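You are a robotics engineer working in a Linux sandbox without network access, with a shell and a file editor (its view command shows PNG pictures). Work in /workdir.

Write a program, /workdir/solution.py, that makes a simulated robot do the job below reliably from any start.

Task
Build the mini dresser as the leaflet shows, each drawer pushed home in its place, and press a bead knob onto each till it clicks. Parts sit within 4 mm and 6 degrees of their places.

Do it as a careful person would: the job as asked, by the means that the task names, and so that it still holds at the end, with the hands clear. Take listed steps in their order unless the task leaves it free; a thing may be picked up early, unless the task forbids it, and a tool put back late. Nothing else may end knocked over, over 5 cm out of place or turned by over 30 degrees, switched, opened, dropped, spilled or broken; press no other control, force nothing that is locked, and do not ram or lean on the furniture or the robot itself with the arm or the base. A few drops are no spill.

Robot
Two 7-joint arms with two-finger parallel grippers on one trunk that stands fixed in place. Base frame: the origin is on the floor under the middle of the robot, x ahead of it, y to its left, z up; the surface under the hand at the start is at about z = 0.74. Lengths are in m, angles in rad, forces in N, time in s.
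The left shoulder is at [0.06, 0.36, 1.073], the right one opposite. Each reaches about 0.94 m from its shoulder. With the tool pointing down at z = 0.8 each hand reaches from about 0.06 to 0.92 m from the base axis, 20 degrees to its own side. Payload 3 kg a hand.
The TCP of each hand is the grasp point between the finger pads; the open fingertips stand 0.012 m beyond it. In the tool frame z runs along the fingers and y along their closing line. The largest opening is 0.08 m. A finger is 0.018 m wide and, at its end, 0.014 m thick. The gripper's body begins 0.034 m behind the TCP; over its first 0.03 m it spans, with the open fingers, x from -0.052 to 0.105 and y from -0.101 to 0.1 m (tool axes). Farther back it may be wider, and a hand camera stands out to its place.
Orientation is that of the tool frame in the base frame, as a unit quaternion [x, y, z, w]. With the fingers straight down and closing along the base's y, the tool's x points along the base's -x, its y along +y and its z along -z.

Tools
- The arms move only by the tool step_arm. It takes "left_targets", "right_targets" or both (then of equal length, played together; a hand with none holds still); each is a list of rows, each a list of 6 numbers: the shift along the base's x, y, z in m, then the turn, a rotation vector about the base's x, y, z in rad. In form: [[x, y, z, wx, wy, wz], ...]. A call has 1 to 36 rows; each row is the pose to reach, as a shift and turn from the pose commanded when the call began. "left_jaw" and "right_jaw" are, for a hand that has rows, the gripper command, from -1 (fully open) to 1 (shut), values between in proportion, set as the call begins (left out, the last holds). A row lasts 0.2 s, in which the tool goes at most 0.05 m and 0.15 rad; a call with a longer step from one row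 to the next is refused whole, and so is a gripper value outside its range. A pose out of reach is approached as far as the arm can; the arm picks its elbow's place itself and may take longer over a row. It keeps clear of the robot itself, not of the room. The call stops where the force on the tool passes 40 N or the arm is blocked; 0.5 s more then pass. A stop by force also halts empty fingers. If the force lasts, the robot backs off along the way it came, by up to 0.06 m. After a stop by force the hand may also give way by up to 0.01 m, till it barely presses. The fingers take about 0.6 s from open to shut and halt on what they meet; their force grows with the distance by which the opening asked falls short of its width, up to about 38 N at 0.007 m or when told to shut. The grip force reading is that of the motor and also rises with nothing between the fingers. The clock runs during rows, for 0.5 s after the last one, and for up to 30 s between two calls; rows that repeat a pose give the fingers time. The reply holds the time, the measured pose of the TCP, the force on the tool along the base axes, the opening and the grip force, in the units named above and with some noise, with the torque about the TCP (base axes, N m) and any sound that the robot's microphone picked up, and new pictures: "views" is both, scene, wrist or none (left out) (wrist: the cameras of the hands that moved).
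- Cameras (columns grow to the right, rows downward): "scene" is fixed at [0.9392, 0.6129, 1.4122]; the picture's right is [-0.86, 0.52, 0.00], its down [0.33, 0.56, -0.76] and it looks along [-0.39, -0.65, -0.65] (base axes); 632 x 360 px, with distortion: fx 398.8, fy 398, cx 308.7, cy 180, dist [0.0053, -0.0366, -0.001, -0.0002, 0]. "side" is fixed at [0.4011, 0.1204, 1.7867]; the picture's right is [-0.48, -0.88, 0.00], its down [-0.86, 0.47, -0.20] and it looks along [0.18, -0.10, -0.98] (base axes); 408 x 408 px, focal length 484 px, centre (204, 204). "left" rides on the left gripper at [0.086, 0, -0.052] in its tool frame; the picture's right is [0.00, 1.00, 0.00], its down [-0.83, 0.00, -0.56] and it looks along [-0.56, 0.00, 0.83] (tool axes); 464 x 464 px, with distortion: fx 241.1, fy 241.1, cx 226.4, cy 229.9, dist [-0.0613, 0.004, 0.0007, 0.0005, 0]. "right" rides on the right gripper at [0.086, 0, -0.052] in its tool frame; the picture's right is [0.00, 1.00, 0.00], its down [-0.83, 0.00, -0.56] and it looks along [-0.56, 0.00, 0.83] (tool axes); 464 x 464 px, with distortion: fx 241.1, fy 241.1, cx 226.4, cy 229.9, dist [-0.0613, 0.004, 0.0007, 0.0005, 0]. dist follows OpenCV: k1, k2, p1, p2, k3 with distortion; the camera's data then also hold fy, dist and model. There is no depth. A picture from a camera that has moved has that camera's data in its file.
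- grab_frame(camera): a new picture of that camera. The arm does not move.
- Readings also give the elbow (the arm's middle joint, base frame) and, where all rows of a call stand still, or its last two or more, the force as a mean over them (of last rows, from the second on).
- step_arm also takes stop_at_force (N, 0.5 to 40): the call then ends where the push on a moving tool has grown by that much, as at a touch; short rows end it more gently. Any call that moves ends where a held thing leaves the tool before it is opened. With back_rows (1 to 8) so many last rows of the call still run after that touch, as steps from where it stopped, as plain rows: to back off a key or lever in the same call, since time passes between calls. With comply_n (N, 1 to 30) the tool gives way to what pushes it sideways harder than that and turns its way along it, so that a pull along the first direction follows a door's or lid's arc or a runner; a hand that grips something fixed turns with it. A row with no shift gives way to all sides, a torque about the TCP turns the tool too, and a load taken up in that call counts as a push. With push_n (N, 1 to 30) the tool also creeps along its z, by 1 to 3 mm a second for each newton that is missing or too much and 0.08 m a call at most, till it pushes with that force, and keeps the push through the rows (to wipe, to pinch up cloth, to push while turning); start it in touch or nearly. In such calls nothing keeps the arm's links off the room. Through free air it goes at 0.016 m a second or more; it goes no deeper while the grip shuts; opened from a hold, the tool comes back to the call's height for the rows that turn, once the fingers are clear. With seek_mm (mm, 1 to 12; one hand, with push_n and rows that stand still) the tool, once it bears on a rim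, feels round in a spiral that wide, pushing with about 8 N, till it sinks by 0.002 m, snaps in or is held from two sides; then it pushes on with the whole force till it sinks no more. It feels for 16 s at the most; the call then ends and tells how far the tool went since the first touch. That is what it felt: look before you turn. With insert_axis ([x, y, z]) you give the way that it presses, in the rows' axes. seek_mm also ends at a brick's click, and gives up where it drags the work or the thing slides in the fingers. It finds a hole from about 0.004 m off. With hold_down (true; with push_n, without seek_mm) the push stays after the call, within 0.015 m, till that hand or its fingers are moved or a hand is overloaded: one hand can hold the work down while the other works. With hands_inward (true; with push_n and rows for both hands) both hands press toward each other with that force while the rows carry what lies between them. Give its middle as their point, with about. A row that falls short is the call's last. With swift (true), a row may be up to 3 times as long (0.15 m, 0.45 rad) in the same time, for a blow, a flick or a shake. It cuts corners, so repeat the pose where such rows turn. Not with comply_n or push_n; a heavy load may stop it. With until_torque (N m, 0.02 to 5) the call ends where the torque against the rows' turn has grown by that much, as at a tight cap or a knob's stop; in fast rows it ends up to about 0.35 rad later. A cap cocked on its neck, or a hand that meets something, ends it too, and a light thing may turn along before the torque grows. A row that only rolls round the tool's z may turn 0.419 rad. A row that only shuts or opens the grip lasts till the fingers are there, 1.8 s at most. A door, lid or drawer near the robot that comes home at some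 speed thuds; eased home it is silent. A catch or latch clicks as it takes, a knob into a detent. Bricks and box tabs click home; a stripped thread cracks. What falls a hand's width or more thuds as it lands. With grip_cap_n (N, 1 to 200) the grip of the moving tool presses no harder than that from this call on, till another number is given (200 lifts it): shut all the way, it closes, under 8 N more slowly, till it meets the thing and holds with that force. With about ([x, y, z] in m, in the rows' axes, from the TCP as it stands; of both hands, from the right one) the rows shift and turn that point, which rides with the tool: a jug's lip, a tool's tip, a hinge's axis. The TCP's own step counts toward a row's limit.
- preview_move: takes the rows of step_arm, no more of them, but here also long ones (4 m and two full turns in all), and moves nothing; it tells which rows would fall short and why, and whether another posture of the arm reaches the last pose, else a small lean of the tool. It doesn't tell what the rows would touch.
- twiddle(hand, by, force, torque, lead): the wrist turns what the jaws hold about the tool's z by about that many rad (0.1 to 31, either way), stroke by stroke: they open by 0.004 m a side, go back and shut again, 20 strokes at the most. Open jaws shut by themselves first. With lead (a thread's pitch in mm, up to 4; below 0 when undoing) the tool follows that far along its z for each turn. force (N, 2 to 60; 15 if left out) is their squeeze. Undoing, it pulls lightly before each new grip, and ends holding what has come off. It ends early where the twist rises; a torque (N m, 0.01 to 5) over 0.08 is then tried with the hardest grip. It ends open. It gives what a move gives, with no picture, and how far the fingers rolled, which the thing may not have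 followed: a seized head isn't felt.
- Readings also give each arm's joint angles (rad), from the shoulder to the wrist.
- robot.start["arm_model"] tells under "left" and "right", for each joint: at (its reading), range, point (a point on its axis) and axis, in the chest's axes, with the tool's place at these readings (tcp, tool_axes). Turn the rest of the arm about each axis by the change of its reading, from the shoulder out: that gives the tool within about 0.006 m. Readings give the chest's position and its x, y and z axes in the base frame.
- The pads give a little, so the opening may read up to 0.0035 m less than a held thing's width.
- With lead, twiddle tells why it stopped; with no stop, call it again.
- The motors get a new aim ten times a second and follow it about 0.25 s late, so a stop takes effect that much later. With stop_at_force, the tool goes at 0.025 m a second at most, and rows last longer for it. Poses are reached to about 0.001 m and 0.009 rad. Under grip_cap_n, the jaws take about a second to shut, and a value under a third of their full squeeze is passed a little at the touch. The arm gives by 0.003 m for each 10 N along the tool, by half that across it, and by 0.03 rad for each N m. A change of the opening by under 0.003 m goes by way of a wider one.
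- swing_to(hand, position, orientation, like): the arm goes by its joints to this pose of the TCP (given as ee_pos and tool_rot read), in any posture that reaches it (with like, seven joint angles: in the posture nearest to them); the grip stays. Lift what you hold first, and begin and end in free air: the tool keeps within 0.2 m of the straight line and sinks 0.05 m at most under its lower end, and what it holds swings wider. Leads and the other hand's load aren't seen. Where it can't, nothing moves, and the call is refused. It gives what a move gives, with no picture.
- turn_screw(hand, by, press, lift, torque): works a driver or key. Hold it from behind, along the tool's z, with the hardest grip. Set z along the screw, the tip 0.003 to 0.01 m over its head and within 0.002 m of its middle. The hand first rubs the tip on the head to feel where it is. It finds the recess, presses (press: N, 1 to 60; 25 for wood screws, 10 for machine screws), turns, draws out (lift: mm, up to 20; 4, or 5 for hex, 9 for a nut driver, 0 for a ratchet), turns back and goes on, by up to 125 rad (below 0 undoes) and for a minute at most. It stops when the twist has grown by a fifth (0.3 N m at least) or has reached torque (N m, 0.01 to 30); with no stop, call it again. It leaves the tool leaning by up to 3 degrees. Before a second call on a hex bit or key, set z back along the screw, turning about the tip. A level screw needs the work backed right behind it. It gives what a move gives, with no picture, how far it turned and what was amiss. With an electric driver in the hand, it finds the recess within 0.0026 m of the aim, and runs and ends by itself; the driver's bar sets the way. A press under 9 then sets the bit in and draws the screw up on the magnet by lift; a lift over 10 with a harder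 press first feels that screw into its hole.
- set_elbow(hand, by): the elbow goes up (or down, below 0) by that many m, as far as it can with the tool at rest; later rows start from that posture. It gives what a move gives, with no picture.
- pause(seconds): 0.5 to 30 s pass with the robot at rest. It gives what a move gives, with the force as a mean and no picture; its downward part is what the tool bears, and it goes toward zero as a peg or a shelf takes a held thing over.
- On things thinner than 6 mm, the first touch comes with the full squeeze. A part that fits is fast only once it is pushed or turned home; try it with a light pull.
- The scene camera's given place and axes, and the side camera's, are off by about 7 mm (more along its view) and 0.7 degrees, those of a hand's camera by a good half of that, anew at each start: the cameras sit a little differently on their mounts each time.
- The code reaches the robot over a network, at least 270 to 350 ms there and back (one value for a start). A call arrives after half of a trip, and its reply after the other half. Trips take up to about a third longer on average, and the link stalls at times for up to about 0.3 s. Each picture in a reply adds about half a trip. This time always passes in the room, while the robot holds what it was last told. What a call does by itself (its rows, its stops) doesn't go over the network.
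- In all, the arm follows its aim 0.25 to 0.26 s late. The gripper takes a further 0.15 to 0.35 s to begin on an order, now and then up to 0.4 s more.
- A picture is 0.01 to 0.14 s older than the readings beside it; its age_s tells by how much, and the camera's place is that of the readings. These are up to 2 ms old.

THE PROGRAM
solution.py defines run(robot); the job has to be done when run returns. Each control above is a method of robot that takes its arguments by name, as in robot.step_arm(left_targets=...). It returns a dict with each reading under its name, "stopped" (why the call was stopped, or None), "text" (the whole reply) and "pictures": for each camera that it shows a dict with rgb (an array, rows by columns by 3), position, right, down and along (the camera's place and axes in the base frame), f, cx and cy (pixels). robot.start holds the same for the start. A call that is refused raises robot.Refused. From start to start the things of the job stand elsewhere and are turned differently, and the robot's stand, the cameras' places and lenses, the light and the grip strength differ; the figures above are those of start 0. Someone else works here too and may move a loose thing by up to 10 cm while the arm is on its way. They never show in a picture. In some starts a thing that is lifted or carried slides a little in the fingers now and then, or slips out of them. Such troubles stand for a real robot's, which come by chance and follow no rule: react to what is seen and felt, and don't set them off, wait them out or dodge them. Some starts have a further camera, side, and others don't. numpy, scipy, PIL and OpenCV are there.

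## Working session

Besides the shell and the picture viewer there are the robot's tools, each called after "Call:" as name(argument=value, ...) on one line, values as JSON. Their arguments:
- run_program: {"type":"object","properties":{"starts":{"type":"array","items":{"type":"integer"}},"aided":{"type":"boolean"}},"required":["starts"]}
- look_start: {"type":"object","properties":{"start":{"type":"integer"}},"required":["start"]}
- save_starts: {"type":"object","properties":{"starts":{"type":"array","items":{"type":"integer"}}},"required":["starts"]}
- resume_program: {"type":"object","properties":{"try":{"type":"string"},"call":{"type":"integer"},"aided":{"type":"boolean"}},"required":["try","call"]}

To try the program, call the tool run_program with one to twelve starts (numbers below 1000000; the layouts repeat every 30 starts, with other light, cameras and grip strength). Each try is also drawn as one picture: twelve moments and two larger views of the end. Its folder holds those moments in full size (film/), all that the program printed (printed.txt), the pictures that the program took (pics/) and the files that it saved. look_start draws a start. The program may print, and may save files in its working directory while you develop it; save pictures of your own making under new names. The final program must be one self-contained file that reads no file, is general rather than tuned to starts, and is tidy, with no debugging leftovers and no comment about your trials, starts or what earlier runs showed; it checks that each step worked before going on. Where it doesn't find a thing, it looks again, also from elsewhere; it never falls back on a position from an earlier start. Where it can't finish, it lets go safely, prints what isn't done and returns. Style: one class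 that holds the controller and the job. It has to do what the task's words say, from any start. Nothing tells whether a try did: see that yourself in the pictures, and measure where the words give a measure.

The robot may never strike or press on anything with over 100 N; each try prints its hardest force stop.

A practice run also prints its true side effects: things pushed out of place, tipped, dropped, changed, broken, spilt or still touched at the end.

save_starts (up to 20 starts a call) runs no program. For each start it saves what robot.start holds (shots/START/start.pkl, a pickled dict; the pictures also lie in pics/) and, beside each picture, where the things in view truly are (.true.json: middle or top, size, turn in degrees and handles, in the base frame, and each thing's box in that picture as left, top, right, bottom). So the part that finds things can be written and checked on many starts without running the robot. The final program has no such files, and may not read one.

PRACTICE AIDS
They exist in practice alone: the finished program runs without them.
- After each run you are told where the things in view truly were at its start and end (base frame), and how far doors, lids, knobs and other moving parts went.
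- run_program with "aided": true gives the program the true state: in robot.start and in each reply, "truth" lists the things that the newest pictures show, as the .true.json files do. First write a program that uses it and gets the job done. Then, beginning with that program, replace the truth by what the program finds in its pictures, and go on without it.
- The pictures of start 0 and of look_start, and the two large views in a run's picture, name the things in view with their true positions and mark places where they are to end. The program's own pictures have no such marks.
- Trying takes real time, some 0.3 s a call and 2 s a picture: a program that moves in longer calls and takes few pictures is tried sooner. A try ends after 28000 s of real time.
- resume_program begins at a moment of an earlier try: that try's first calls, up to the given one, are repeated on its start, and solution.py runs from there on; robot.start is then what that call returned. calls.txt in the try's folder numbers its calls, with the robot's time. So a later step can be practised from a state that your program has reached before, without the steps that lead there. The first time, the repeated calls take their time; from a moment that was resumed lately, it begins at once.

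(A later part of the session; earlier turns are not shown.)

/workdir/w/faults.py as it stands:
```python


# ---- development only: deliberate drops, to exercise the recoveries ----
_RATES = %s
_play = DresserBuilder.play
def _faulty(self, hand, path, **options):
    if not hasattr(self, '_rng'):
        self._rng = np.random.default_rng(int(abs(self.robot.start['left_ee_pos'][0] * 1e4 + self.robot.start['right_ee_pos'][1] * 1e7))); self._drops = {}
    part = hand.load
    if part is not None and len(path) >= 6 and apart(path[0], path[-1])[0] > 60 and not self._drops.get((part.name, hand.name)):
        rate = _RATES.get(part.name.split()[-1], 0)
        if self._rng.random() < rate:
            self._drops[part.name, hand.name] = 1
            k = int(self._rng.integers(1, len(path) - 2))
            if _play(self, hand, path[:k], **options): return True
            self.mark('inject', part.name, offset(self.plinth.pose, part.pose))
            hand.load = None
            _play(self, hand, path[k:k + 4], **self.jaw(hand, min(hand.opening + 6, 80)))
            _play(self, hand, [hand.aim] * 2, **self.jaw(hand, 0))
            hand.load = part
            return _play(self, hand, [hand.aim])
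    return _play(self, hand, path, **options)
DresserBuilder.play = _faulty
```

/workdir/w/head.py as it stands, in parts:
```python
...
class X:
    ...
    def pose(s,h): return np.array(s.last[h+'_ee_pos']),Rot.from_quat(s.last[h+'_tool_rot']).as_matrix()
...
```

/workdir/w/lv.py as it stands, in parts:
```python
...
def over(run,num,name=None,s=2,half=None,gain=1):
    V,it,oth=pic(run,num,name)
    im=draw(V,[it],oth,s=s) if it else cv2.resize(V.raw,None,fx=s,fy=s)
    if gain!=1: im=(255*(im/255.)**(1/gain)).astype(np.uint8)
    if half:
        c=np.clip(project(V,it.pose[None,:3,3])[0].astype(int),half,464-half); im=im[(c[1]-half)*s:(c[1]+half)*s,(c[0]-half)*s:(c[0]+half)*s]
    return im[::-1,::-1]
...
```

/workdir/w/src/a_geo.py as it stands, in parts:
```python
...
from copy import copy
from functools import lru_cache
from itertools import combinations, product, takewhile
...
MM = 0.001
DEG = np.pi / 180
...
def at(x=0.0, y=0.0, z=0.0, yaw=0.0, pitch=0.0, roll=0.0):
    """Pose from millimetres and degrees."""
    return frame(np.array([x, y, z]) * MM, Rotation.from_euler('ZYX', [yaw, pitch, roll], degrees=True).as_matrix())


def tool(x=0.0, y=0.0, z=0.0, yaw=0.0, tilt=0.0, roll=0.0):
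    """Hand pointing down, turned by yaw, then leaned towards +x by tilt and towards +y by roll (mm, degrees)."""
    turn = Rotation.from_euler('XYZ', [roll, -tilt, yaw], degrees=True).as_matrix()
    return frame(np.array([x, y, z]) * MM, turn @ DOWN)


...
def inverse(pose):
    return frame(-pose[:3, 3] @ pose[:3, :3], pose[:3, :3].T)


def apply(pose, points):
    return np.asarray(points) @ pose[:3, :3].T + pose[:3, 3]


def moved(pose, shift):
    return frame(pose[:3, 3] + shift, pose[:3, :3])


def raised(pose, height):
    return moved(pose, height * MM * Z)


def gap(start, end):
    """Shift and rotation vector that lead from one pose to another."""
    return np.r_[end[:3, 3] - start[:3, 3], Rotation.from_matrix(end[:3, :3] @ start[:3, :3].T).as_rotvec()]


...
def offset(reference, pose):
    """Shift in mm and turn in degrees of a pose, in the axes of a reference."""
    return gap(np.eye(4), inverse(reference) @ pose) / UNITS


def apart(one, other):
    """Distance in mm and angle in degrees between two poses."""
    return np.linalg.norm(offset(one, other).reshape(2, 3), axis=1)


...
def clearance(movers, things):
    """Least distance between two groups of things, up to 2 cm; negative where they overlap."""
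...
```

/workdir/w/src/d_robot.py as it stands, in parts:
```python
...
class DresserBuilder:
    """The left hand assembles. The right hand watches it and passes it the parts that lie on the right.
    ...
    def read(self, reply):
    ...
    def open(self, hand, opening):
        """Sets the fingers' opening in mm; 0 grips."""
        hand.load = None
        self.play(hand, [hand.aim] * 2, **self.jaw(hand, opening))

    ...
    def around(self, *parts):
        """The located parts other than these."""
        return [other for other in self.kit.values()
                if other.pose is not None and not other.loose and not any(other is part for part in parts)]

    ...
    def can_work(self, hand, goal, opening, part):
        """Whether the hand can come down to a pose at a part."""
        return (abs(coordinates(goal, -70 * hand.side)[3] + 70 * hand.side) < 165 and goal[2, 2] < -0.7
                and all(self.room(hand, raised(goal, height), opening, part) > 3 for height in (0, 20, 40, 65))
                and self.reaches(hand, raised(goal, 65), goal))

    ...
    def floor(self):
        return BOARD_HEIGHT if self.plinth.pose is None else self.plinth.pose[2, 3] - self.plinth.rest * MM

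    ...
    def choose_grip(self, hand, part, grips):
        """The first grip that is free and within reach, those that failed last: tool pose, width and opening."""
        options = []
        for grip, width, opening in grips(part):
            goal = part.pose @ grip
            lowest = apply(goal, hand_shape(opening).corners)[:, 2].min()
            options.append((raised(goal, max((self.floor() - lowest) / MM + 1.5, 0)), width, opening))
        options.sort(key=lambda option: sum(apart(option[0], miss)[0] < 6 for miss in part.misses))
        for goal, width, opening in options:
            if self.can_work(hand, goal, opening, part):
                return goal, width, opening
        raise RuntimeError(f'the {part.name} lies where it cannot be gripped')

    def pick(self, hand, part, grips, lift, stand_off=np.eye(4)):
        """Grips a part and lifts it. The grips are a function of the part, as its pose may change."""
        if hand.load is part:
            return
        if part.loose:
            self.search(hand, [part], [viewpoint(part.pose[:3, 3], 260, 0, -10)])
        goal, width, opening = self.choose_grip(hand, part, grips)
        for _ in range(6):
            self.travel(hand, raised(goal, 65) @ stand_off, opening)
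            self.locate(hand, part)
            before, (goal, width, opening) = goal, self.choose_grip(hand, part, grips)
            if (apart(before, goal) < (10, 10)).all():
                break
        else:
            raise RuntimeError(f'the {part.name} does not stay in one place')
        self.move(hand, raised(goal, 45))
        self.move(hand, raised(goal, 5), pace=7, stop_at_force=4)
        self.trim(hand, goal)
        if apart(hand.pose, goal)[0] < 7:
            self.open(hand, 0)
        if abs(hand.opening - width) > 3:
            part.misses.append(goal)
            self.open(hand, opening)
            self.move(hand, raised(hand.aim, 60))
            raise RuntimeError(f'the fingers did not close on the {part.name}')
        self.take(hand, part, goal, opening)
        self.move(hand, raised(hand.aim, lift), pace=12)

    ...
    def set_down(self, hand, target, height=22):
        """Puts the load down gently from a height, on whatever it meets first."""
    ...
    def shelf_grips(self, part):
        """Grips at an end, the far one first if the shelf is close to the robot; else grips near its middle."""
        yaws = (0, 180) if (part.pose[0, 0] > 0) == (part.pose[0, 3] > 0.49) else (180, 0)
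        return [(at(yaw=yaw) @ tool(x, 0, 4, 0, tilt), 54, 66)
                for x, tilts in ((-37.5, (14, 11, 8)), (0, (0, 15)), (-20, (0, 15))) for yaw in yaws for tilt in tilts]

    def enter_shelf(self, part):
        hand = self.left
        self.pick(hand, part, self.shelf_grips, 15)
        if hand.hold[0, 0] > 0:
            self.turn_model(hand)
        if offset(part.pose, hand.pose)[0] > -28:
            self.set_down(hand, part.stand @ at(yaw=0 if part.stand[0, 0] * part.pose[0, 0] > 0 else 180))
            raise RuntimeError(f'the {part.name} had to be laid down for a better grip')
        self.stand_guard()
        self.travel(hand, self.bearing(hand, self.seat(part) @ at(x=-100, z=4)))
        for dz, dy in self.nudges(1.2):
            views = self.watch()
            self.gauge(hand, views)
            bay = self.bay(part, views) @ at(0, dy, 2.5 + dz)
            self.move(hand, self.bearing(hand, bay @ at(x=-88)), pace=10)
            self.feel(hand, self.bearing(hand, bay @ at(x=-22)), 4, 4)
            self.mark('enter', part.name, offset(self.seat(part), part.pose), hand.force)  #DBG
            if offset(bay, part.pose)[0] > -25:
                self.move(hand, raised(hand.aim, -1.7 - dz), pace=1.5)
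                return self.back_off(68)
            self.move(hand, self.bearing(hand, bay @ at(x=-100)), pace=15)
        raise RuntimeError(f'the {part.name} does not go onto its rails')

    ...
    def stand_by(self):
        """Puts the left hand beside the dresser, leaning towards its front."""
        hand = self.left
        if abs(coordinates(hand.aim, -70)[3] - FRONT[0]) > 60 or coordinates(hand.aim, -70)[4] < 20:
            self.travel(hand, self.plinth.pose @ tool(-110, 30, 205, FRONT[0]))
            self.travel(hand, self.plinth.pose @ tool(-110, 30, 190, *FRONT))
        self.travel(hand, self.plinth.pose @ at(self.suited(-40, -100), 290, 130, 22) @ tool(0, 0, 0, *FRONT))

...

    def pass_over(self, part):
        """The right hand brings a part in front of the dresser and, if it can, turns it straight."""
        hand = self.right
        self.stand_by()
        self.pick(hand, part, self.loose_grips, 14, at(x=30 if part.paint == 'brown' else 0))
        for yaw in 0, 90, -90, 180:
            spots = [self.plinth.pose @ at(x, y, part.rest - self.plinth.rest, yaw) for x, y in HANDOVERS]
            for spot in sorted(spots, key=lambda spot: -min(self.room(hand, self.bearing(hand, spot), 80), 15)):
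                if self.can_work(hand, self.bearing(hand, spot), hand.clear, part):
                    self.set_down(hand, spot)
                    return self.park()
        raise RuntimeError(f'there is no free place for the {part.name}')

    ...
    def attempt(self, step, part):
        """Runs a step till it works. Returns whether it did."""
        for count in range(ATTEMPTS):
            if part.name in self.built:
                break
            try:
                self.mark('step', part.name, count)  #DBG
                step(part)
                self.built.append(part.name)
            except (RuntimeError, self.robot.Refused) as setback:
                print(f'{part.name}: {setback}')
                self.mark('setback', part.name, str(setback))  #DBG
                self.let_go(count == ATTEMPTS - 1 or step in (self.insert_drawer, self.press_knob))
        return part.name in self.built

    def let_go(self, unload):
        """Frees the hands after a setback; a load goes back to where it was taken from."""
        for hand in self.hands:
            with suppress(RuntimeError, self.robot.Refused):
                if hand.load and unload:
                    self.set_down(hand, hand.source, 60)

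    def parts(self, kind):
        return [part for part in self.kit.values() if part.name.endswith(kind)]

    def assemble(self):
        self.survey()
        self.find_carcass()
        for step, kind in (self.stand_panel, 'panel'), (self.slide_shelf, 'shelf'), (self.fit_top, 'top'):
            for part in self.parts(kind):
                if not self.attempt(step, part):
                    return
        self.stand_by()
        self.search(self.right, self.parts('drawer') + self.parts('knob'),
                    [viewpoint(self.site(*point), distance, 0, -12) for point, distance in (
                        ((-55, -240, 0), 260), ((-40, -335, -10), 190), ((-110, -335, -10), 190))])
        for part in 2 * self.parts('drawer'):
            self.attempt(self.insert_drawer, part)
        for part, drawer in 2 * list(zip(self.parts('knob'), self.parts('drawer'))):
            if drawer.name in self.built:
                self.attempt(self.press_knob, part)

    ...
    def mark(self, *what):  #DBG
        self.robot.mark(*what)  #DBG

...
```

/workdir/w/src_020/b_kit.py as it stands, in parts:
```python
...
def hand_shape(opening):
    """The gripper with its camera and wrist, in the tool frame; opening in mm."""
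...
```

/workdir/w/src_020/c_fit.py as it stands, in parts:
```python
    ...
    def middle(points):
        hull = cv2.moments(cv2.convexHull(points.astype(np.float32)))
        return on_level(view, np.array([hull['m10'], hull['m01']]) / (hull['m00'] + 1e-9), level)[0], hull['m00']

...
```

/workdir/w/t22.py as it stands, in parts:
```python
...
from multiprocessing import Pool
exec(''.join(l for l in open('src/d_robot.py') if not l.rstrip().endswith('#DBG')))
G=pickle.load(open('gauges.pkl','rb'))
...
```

```bash
cd /workdir/w && python lv.py 022_start213 'teal drawer' -a | cut -c1-150 | head -36; python lv.py 022_start213 'blue drawer' -a -f | cut -c1-150 | head -40;  python -c "
from lv import *
a=[over('022_start210',40,None,s=2,half=130),over('022_start210',41,None,s=2,half=130),over('022_start219',43,None,s=2,half=130)]
b=[cv2.resize(over('022_start213',n,None,s=2),(520,520),interpolation=cv2.INTER_AREA) for n in (135,153)]+[cv2.resize(over('022_start216',136,None,s=2),(520,520),interpolation=cv2.INTER_AREA)]
cv2.imwrite('o.png',np.vstack([np.hstack(a),np.hstack(b)])[...,::-1])
"
```

```text
#322 step teal drawer 0
  #323 590s l r10 [-100.4 289.1 129.7 -152.0 36.3 17.6] F [0.0 0.3 -0.7] w14.3  
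  #325 595s r r17 [-26.3 -156.3 84.7 90.1 -0.2 -0.0] F [0.8 -0.6 -0.8] w25.9  
  #328 598s r r1 [-27.0 -156.7 65.5 90.6 -0.4 0.4] F [0.1 -0.9 -0.2] w25.9  
  #329 600s r r9 [-27.6 -154.3 24.9 90.4 -0.4 0.4] F [0.0 -0.2 0.2] w25.9  
  #330 602s r r4 [-26.9 -154.9 20.8 91.1 -0.8 -0.0] F [-0.3 -0.5 0.0] w25.9  
  #331 603s r r1 [-26.8 -154.8 20.3 90.4 -0.4 0.4] F [-0.2 0.8 0.0] w25.9  
  #332 605s r r2 [-26.9 -154.7 20.4 90.6 -0.4 0.4] F [-1.0 -0.3 -0.3] w5.1  
  #333 606s r r2 [-26.7 -154.7 33.9 90.6 -0.4 0.4] F [0.2 -0.4 -1.2] w5.1  
  #335 609s r r7 [-152.0 -154.1 97.3 90.4 -0.4 0.1] F [-0.2 0.8 0.1] w5.1  
   inject teal drawer [-117.0 -153.6 79.7 0.1 0.4 0.4]
  #336 611s r r4 [-196.4 -114.6 97.1 90.3 0.1 -0.2] F [-0.3 0.2 0.2] w11.2  
  #337 613s r r2 [-196.5 -114.5 97.1 90.4 0.1 -0.1] F [-1.7 0.4 0.2] w0.1  
  #338 614s r r1 [-196.5 -114.5 97.1 90.4 0.1 -0.1] F [0.1 0.0 -0.5] w0.1  
   setback teal drawer the teal drawer slipped out of the fingers
#339 step teal drawer 1
  #340 620s r r19 [-191.5 -114.4 249.7 0.1 -9.9 -0.1] F [-0.4 -0.4 -0.2] w79.5  
  #342 623s r r3 [-168.9 -60.4 189.4 0.1 -10.0 -0.2] F [-0.3 -0.7 0.1] w79.5  
  #344 627s r r8 [-94.3 -270.9 179.7 0.1 -10.0 -0.0] F [-0.1 0.0 -0.2] w79.5  
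  #346 631s r r10 [-80.7 -196.6 162.1 40.2 -7.7 -6.5] F [-0.3 -0.6 -0.9] w79.5  
  #348 635s r r10 [-149.2 78.3 151.6 30.1 -9.0 -5.1] F [-0.2 -0.1 0.6] w79.5  
  #350 639s r r12 [-192.6 -250.5 152.7 -0.3 -9.6 -0.1] F [0.0 -0.8 -0.3] w79.5  
   setback teal drawer could not find the teal drawer
#351 step teal drawer 2
  #352 642s r r6 [-192.3 -114.3 251.3 -0.3 -9.8 -0.2] F [-1.0 -0.6 -0.4] w79.5  
  #354 645s r r3 [-169.8 -61.0 190.7 -0.3 -9.9 -0.2] F [0.9 0.5 -0.6] w79.5  
  #356 649s r r8 [-94.4 -270.1 181.8 -0.1 -10.2 0.2] F [-0.1 0.2 0.4] w79.5  
  #358 653s r r10 [-80.5 -197.1 161.3 40.7 -7.6 -6.6] F [-1.3 0.1 -0.4] w79.5  
  #360 657s r r10 [-149.9 79.0 152.4 30.7 -8.8 -5.2] F [-1.1 0.3 -0.3] w79.5  
  #362 661s r r12 [-193.7 -250.8 152.5 -0.2 -9.8 0.3] F [0.8 0.1 -0.3] w79.5  
   setback teal drawer could not find the teal drawer
#363 step teal drawer 3
  #364 665s r r6 [-190.7 -113.6 249.4 -0.1 -9.8 0.1] F [-0.7 -0.5 0.2] w79.5  
  #366 668s r r3 [-168.1 -59.9 190.0 -0.1 -10.1 -0.2] F [-0.1 -0.4 0.9] w79.5  
  #368 671s r r8 [-95.5 -270.6 180.1 -0.1 -10.1 0.0] F [-0.3 0.2 0.3] w79.5  
  #370 676s r r10 [-80.6 -198.1 162.4 40.4 -7.6 -6.3] F [-0.3 -0.5 -0.4] w79.5  
#498 step blue drawer 0
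  #499 900s l r10 [-100.4 291.8 129.5 -152.3 36.8 17.3] F [0.6 0.8 0.2] w14.3  
  #501 902s r r7 [8.3 -245.6 71.2 0.3 -0.2 -0.0] F [0.5 -0.5 -0.6] w76.5  
   fit blue drawer 0.73 v[120] at [8.6 -245.5 3.0 0.0 0.5 0.1] 
  #504 904s r r1 [7.6 -246.4 52.0 0.4 -0.5 0.3] F [-0.2 0.2 0.1] w76.5  
  #505 907s r r9 [9.3 -246.8 10.5 -0.0 -0.7 0.1] F [-0.1 -0.2 -0.8] w76.5  
  #506 909s r r4 [7.0 -245.7 7.4 -0.0 -0.6 0.1] F [0.2 0.5 0.1] w76.5  
  #507 910s r r2 [9.4 -246.5 6.3 0.3 -0.3 -0.2] F [1.0 -0.2 -0.4] w76.5  
  #508 912s r r2 [9.3 -246.3 6.2 0.3 -0.3 -0.1] F [0.2 0.1 0.1] w51.6  
  #509 914s r r2 [9.5 -245.8 20.7 0.3 -0.3 -0.2] F [0.2 0.0 -1.2] w51.6  
  #511 918s r r16 [-158.9 -0.4 28.6 0.1 -0.2 0.1] F [0.3 0.0 0.4] w51.6  
  #512 921s r r6 [-158.4 -0.7 12.0 0.1 -0.1 0.1] F [-0.5 -0.1 -0.2] w51.6 stopped in row 6 (right hand): TOUCH 
  #513 922s r r2 [-158.5 -0.7 12.1 0.1 -0.1 0.1] F [-0.2 1.0 -0.1] w75.7  
  #514 924s r r4 [-158.8 -0.4 62.1 0.1 -0.1 0.1] F [-0.4 1.0 0.5] w75.7  
  #515 927s r r11 [-130.8 -300.0 189.7 0.3 0.2 0.0] F [-0.1 0.2 0.8] w75.7  
  #517 931s l r11 [-195.5 -0.7 72.6 -179.9 40.2 0.0] F [0.4 0.1 0.8] w80.1  
   fit blue drawer 0.78 v[121] at [-159.9 -0.3 2.6 0.1 -0.7 0.1] 
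  #520 933s l r1 [-194.6 1.0 51.3 -179.9 40.9 0.0] F [-0.3 0.4 -0.1] w80.1  
  #521 935s l r9 [-195.4 0.2 32.6 -179.8 40.9 0.3] F [1.1 -0.7 0.2] w80.1 stopped in row 6 (left hand): TOUCH 
  #522 937s l r22 [-195.6 0.2 32.5 -179.8 40.9 0.3] F [0.4 0.5 1.0] w80.1 stopped in row 4 (left hand): TOUCH 
  #523 938s l r2 [-195.6 0.2 32.5 -179.8 40.9 0.3] F [-0.4 -0.3 2.1] w80.1  
  #524 940s l r3 [-196.4 0.2 91.5 -179.7 40.7 0.2] F [-0.4 0.0 -1.2] w80.1  
   setback blue drawer the fingers did not close on the blue drawer
#524 step blue drawer 1
  #525 943s l r11 [-100.5 292.3 130.6 -152.3 36.8 17.3] F [0.0 0.6 0.5] w80.1  
  #527 946s r r11 [-160.8 -1.4 71.5 0.3 0.8 -0.2] F [-0.4 0.3 0.7] w75.7  
   fit blue drawer 0.84 v[122] at [-158.9 -0.3 3.5 0.0 0.5 0.3] 
  #530 949s r r1 [-159.2 -0.4 52.9 0.3 -0.5 -0.0] F [-0.2 -0.9 -1.3] w75.7  
  #531 951s r r9 [-159.5 0.0 29.7 0.3 -0.3 0.1] F [-0.6 -0.8 0.7] w75.7 stopped in row 6 (right hand): TOUCH 
  #532 953s r r20 [-159.5 0.1 29.7 0.3 -0.3 0.1] F [0.1 -0.7 0.4] w75.6 stopped in row 4 (right hand): TOUCH 
  #533 954s r r2 [-159.4 0.1 29.8 0.3 -0.3 0.1] F [-0.9 0.1 1.0] w75.7  
  #534 955s r r2 [-159.6 0.6 89.7 0.3 -0.3 -0.0] F [0.4 -0.2 -0.9] w75.7  
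   setback blue drawer the fingers did not close on the blue drawer
#534 step blue drawer 2
  #536 960s r r17 [-194.5 -0.5 83.8 90.6 -0.5 0.2] F [-0.3 0.2 -0.2] w25.7  
   fit blue drawer 0.74 v[123] at [-159.7 0.6 3.1 0.1 1.1 1.0] 
  #539 962s r r1 [-195.0 -1.2 64.4 90.9 -1.2 0.2] F [0.9 0.1 0.3] w25.7  
  #540 965s r r9 [-194.5 -0.5 25.1 90.9 -1.2 0.2] F [0.4 -0.1 -0.4] w25.7  
  #541 966s r r4 [-195.8 -0.1 20.9 90.9 -1.2 0.2] F [0.0 0.4 0.4] w25.7  
  #542 968s r r1 [-193.9 -0.7 20.8 90.9 -0.8 -0.2] F [0.5 -0.2 -0.4] w25.7  
```

View /workdir/w/o.png

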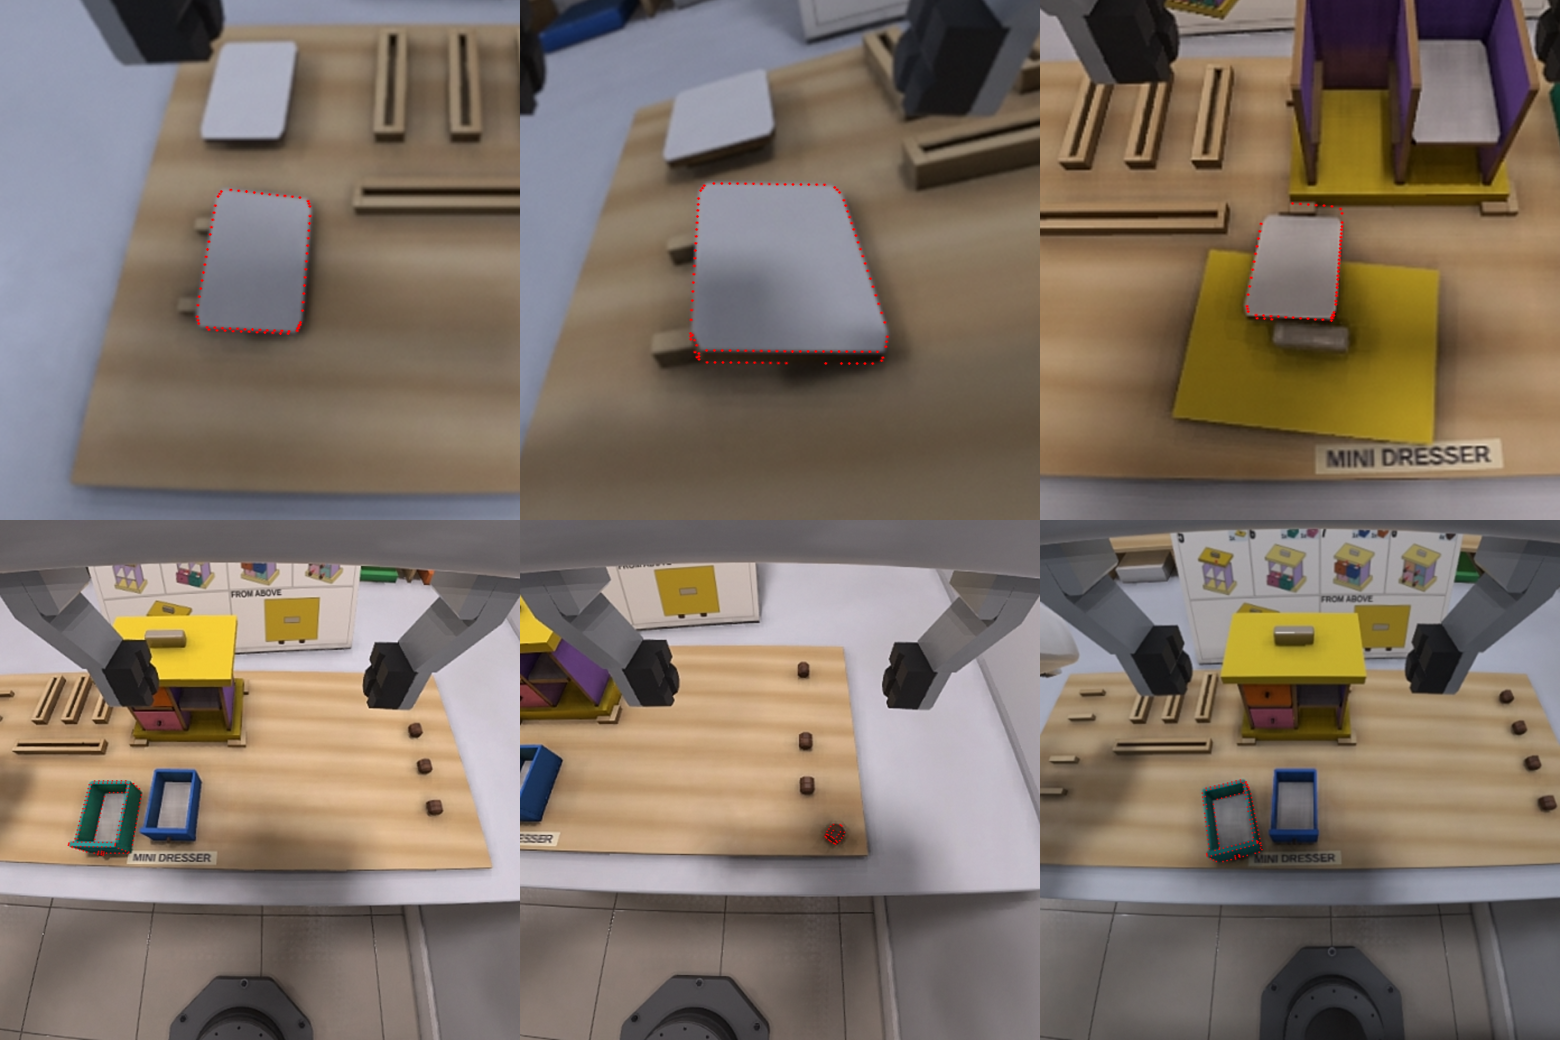

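```bash
cd /workdir/w && python - <<'EOF'
p='src/d_robot.py'; s=open(p).read()
def rep(a,b):
    global s
    assert s.count(a)==1,(s.count(a),a); s=s.replace(a,b)
rep('''        """The first grip that is free and within reach, those that failed last: tool pose, width and opening."""
        options = []
        for grip, width, opening in grips(part):
            goal = part.pose @ grip
            lowest = apply(goal, hand_shape(opening).corners)[:, 2].min()
            options.append((raised(goal, max((self.floor() - lowest) / MM + 1.5, 0)), width, opening))
        options.sort(key=lambda option: sum(apart(option[0], miss)[0] < 6 for miss in part.misses))
        for goal, width, opening in options:
            if self.can_work(hand, goal, opening, part):
''','''        """The first grip that is free and within reach: the tool's pose, the width and the opening for it.

        Grips whose fingertips may meet something come later, and those that have failed come last.
        """
        options = []
        for slack, (grip, width, opening) in product((0, 8), grips(part)):
            goal = part.pose @ grip
            lowest = apply(goal, hand_shape(opening).corners)[:, 2].min()
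            options.append((raised(goal, max((self.floor() - lowest) / MM + 1.5, 0)), width, opening, slack))
        options.sort(key=lambda option: sum(apart(option[0], miss)[0] < 6 for miss in part.misses))
        for goal, width, opening, slack in options:
            if self.can_work(hand, raised(goal, slack), opening, part):
''')
rep('''        if apart(hand.pose, goal)[0] < 7:''','''        if apart(hand.pose, goal)[0] < 8:''')
rep('''        """Grips at an end, the far one first if the shelf is close to the robot; else grips near its middle."""
        yaws = (0, 180) if (part.pose[0, 0] > 0) == (part.pose[0, 3] > 0.49) else (180, 0)
        return [(at(yaw=yaw) @ tool(x, 0, 4, 0, tilt), 54, 66)
                for x, tilts in ((-37.5, (14, 11, 8)), (0, (0, 15)), (-20, (0, 15))) for yaw in yaws for tilt in tilts]
''','''        """Grips at an end, the far one first if the shelf is close to the robot; then others, to pick it up at all."""
        yaws = (0, 180) if (part.pose[0, 0] > 0) == (part.pose[0, 3] > 0.49) else (180, 0)
        slope = abs(part.pose[2, 1])
        grips = [at(yaw=yaw) @ tool(-37.5, 0, 4, 0, tilt) for yaw in yaws for tilt in (14, 11, 8) if slope < 0.05]
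        heading = at(yaw=np.arctan2(-part.pose[0, 1], part.pose[1, 1]) / DEG)
        grips += [inverse(part.pose) @ moved(heading @ tool(0, 0, 4 - 27 * slope, yaw, tilt), apply(part.pose, x * X))
                  for tilt in (0, 25, -25) for x in np.array([0, -36, 36, -18, 18]) * MM for yaw in yaws]
        return [(grip, 54 * np.sqrt(1 - slope ** 2) + 5 * slope, 66) for grip in grips]
''')
rep('''        if offset(part.pose, hand.pose)[0] > -28:
            self.set_down(hand, part.stand @ at(yaw=0 if part.stand[0, 0] * part.pose[0, 0] > 0 else 180))
            raise RuntimeError(f'the {part.name} had to be laid down for a better grip')
''','''        if (apart(part.pose @ tool(-37.5, 0, 4, 0, 11), hand.pose) > 6).any():
            self.set_down(hand, part.stand @ at(yaw=0 if part.stand[:3, 0] @ part.pose[:3, 0] > 0 else 180))
            raise RuntimeError(f'the {part.name} had to be laid down for a better grip')
''')
rep('''    def pass_over(self, part):''','''    def shift(self, target, part):
        self.stand_by()
        self.pick(self.right, part, self.loose_grips, 12)
        self.set_down(self.right, target, 12)

    def make_way(self, part):
        """Moves a drawer that stands in front of this one aside, so that none is carried over another."""
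        for other in self.parts('drawer') if not part.handled else ():
            x, y, _ = gap(part.pose, other.pose)[:3] / MM
            aside = copy(other)
            aside.pose = moved(other.pose, -90 * MM * Y)
            if x < -60 and abs(y) < 55 and clearance([aside], self.around(other)) > 15 * MM:
                self.attempt(partial(self.shift, aside.pose), other)

    def pass_over(self, part):''')
rep('''            if part.name in self.built:
                break
            try:
                self.mark('step', part.name, count)  #DBG
                step(part)
                self.built.append(part.name)
''','''            try:
                self.mark('step', part.name, count)  #DBG
                step(part)
                return True
''')
rep('''                self.let_go(count == ATTEMPTS - 1 or step in (self.insert_drawer, self.press_knob))
        return part.name in self.built
''','''                self.let_go(count == ATTEMPTS - 1 or 'top' in self.built)
        return False

    def add(self, step, part):
        """Builds a part in, unless that is done. Returns whether it is in its place."""
        if part.name not in self.built and self.attempt(step, part):
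            self.built.append(part.name)
        return part.name in self.built
''')
rep('''                if not self.attempt(step, part):''','''                if not self.add(step, part):''')
rep('''            self.attempt(self.insert_drawer, part)''','''            self.make_way(part)
            self.add(self.insert_drawer, part)''')
rep('''                self.attempt(self.press_knob, part)''','''                self.add(self.press_knob, part)''')
open(p,'w').write(s)
p='src/a_geo.py'; s=open(p).read()
rep('from functools import lru_cache','from functools import lru_cache, partial')
open(p,'w').write(s)
p='faults.py'; s=open(p).read()
rep("and not self._drops.get((part.name, hand.name)):","and self._drops.get((part.name, hand.name), 0) < _RATES.get('most', 1) and not getattr(self, '_calm', 0):")
rep("self._drops[part.name, hand.name] = 1","self._drops[part.name, hand.name] = self._drops.get((part.name, hand.name), 0) + 1")
s+='''_set_down = DresserBuilder.set_down
def _calm_set_down(self, hand, *a):
    self._calm = hand is self.left
    try: _set_down(self, hand, *a)
    finally: self._calm = 0
DresserBuilder.set_down = _calm_set_down
ATTEMPTS = _RATES.get('attempts', ATTEMPTS)
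'''
open(p,'w').write(s)
EOF
python build.py && timeout 400 python fast.py 0 5 13 21 | grep -v '^   [lw]'; T='r teal|r orange' python fast.py 5 | cut -c1-75 | head -40
```

```text
1394 lines
== 0 ((685, -5), (-175, -28, -176))
The dresser is built.
  calls 451 rows 2287 pics 83 swings 0
== 5 ((535, 95), (-150, 164, 87))
The dresser is built.
  calls 453 rows 2311 pics 83 swings 0
== 13 ((585, -55), (-163, 190, -90))
The dresser is built.
  calls 453 rows 2302 pics 83 swings 0
== 21 ((735, -55), (-184, 206, -103))
The dresser is built.
  calls 451 rows 2264 pics 83 swings 0
== 5 ((535, 95), (-150, 164, 87))
      orange drawer r 7 [-117 -155   72    0  -14    0] [0.21 0.3  0.43 2.3
      orange drawer r 1 [-117 -155   52    0  -14    0] [0.23 0.35 0.42 2.3
      orange drawer r 9 [-117 -155   12    0  -14    0] [ 0.26  0.46  0.38 
      orange drawer r 5 [-117 -155    7    0  -14    0] [ 0.26  0.48  0.37 
      orange drawer r 2 [-117 -155    7    0  -14    0] [ 0.26  0.48  0.37 
      orange drawer r 2 [-117 -155   19    0  -14    0] [ 0.25  0.44  0.38 
      orange drawer r 3 [-117 -245   19    0  -14    0] [ 0.11  0.35  0.36 
      orange drawer r 3 [-117 -245   12    0  -14    0] [ 0.11  0.37  0.35 
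      orange drawer r 6 [-117 -245    5    0  -14    0] [ 0.12  0.39  0.34 
      orange drawer r 2 [-117 -245    5    0  -14    0] [ 0.12  0.39  0.34 
      orange drawer r 4 [-117 -245   55    0  -14    0] [0.08 0.24 0.4  2.5
      teal drawer r 23 [ -27 -155   85   90    0  -14] [ 0.16  0.44  0.48  
      teal drawer r 1 [ -27 -155   65   90    0  -14] [ 0.17  0.48  0.46  2
      teal drawer r 9 [ -27 -155   25   90    0  -14] [ 0.2   0.57  0.42  2
      teal drawer r 5 [ -27 -155   20   90    0  -14] [ 0.21  0.58  0.41  2
      teal drawer r 2 [ -27 -155   20   90    0  -14] [ 0.21  0.58  0.41  2
      teal drawer r 2 [ -27 -155   34   90    0  -14] [ 0.2   0.55  0.43  2
      teal drawer r 13 [-195    0   42   90    0  -14] [ 0.49  0.58  0.57  
      teal drawer r 6 [-195    0   25   90    0  -14] [ 0.5   0.62  0.55  2
      teal drawer r 6 [-195    0   18   90    0  -14] [ 0.51  0.63  0.54  2
      teal drawer r 2 [-195    0   18   90    0  -14] [ 0.51  0.63  0.54  2
      teal drawer r 4 [-195    0   68   90    0  -14] [ 0.46  0.52  0.6   2
      teal drawer r 20 [ -40 -300  190    0    0    0] [ 0.   -0.09  0.34  
      orange drawer r 6 [-117 -245   72    0  -14    0] [0.07 0.19 0.41 2.5
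      orange drawer r 1 [-117 -245   50    0  -14    0] [0.08 0.25 0.39 2.5
      orange drawer r 9 [-117 -245   10    0  -14    0] [ 0.11  0.37  0.35 
      orange drawer r 5 [-117 -245    5    0  -14    0] [ 0.12  0.39  0.34 
      orange drawer r 2 [-117 -245    5    0  -14    0] [ 0.12  0.39  0.34 
      orange drawer r 2 [-117 -245   19    0  -14    0] [ 0.11  0.35  0.36 
      orange drawer r 9 [-160    0   29    0  -14    0] [ 0.5   0.59  0.42 
      orange drawer r 6 [-160    0   12    0  -14    0] [ 0.51  0.63  0.41 
      orange drawer r 6 [-160    0    5    0  -14    0] [ 0.52  0.64  0.4  
      orange drawer r 2 [-160    0    5    0  -14    0] [ 0.52  0.64  0.4  
      orange drawer r 4 [-160    0   55    0  -14    0] [ 0.48  0.53  0.44 
      orange drawer r 12 [ -40 -300  190    0    0    0] [ 0.07 -0.08  0.27
      teal knob r 5 [-121 -335   70    0  -14    0] [0.2  0.1  0.1  2.65 0.
      teal knob r 2 [ -91 -335   42    0  -14    0] [0.2  0.23 0.09 2.55 0.
      teal knob r 9 [ -91 -335    2    0  -14    0] [0.2  0.36 0.08 2.53 0.
      teal knob r 5 [ -91 -335   -3    0  -14    0] [0.2  0.37 0.08 2.53 0.
```

```bash
cd /workdir/w; ls; wc -l src/*; cat build.py; cat faults.py
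```

```text
a.png
aimv.py
arm.py
b.png
build.py
c.png
cal.py
col.py
cor0.pkl
cors.pkl
data1.py
err.pkl
fast.py
faults.py
gauges.pkl
geo.py
head.py
ik.py
k1.py
k2.py
lg.py
lv.py
m0.png
m1.png
m1.py
m2.png
m2.py
mc.py
mock.py
mont.py
o.png
one.py
proto.py
proto1.py
proto2.py
proto3.py
proto4.py
q.py
rec.py
sol_020.py
src
src_013
src_016
src_017
src_018
src_020
t1.py
t10.py
t11.py
t12.py
t13.py
t14.py
t15.py
t16.py
t17.py
t18.py
t2.py
t20.py
t21.pkl
t21.py
t22.py
t23.py
t3.py
t4.py
t5.py
t6.py
t7.py
t8.py
t9.py
up.py
vt.py
vt_add.py
  283 src/a_geo.py
   65 src/b_kit.py
  162 src/c_fit.py
  853 src/d_robot.py
    2 src/t_models.py
 1365 total
import sys,re
src=''.join(open('/workdir/w/src/%s.py'%f).read() for f in('a_geo','b_kit','c_fit','d_robot'))
def rep(a,b):
    global src
    assert src.count(a)==1,a; src=src.replace(a,b)
if 'final' in sys.argv:
    src='\n'.join(l for l in src.split('\n') if not l.endswith('#DBG')); src=re.sub(r'\n{4,}','\n\n\n',src)
else: src+=open('/workdir/w/rec.py').read()
if 'carcass' in sys.argv: rep('''        self.stand_by()\n        self.search(self.right''','''        return\n        self.search(self.right''')
if 'hard' in sys.argv:
    rep('''            self.creep(self.bearing(hand, peg @ at(8, dy, dz)), force)\n''','''            self.deaf = 'blue' in part.name\n            self.creep(self.bearing(hand, peg @ at(8, dy, dz)), force)\n''')
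    rep('''        if 'snap' in self.text or''','''        if getattr(self, 'deaf', 0): pass\n        elif 'snap' in self.text or''')
    rep('''        self.back_off(21)\n        part.pose = self.seat(part)\n''','''        self.back_off(21)\n        self.clicked |= self.deaf; self.deaf = False\n        part.pose = self.seat(part)\n''')
for a in sys.argv[1:]:
    if a.startswith('{'): src+=open('/workdir/w/faults.py').read()%a
compile(src,'solution.py','exec'); open('/workdir/solution.py','w').write(src); print(src.count('\n'),'lines')


# ---- development only: deliberate drops, to exercise the recoveries ----
_RATES = %s
_play = DresserBuilder.play
def _faulty(self, hand, path, **options):
    if not hasattr(self, '_rng'):
        self._rng = np.random.default_rng(int(abs(self.robot.start['left_ee_pos'][0] * 1e4 + self.robot.start['right_ee_pos'][1] * 1e7))); self._drops = {}
    part = hand.load
    if part is not None and len(path) >= 6 and apart(path[0], path[-1])[0] > 60 and self._drops.get((part.name, hand.name), 0) < _RATES.get('most', 1) and not getattr(self, '_calm', 0):
        rate = _RATES.get(part.name.split()[-1], 0)
        if self._rng.random() < rate:
            self._drops[part.name, hand.name] = self._drops.get((part.name, hand.name), 0) + 1
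            k = int(self._rng.integers(1, len(path) - 2))
            if _play(self, hand, path[:k], **options): return True
            self.mark('inject', part.name, offset(self.plinth.pose, part.pose))
            hand.load = None
            _play(self, hand, path[k:k + 4], **self.jaw(hand, min(hand.opening + 6, 80)))
            _play(self, hand, [hand.aim] * 2, **self.jaw(hand, 0))
            hand.load = part
            return _play(self, hand, [hand.aim])
    return _play(self, hand, path, **options)
DresserBuilder.play = _faulty
_set_down = DresserBuilder.set_down
def _calm_set_down(self, hand, *a):
    self._calm = hand is self.left
    try: _set_down(self, hand, *a)
    finally: self._calm = 0
DresserBuilder.set_down = _calm_set_down
ATTEMPTS = _RATES.get('attempts', ATTEMPTS)
```

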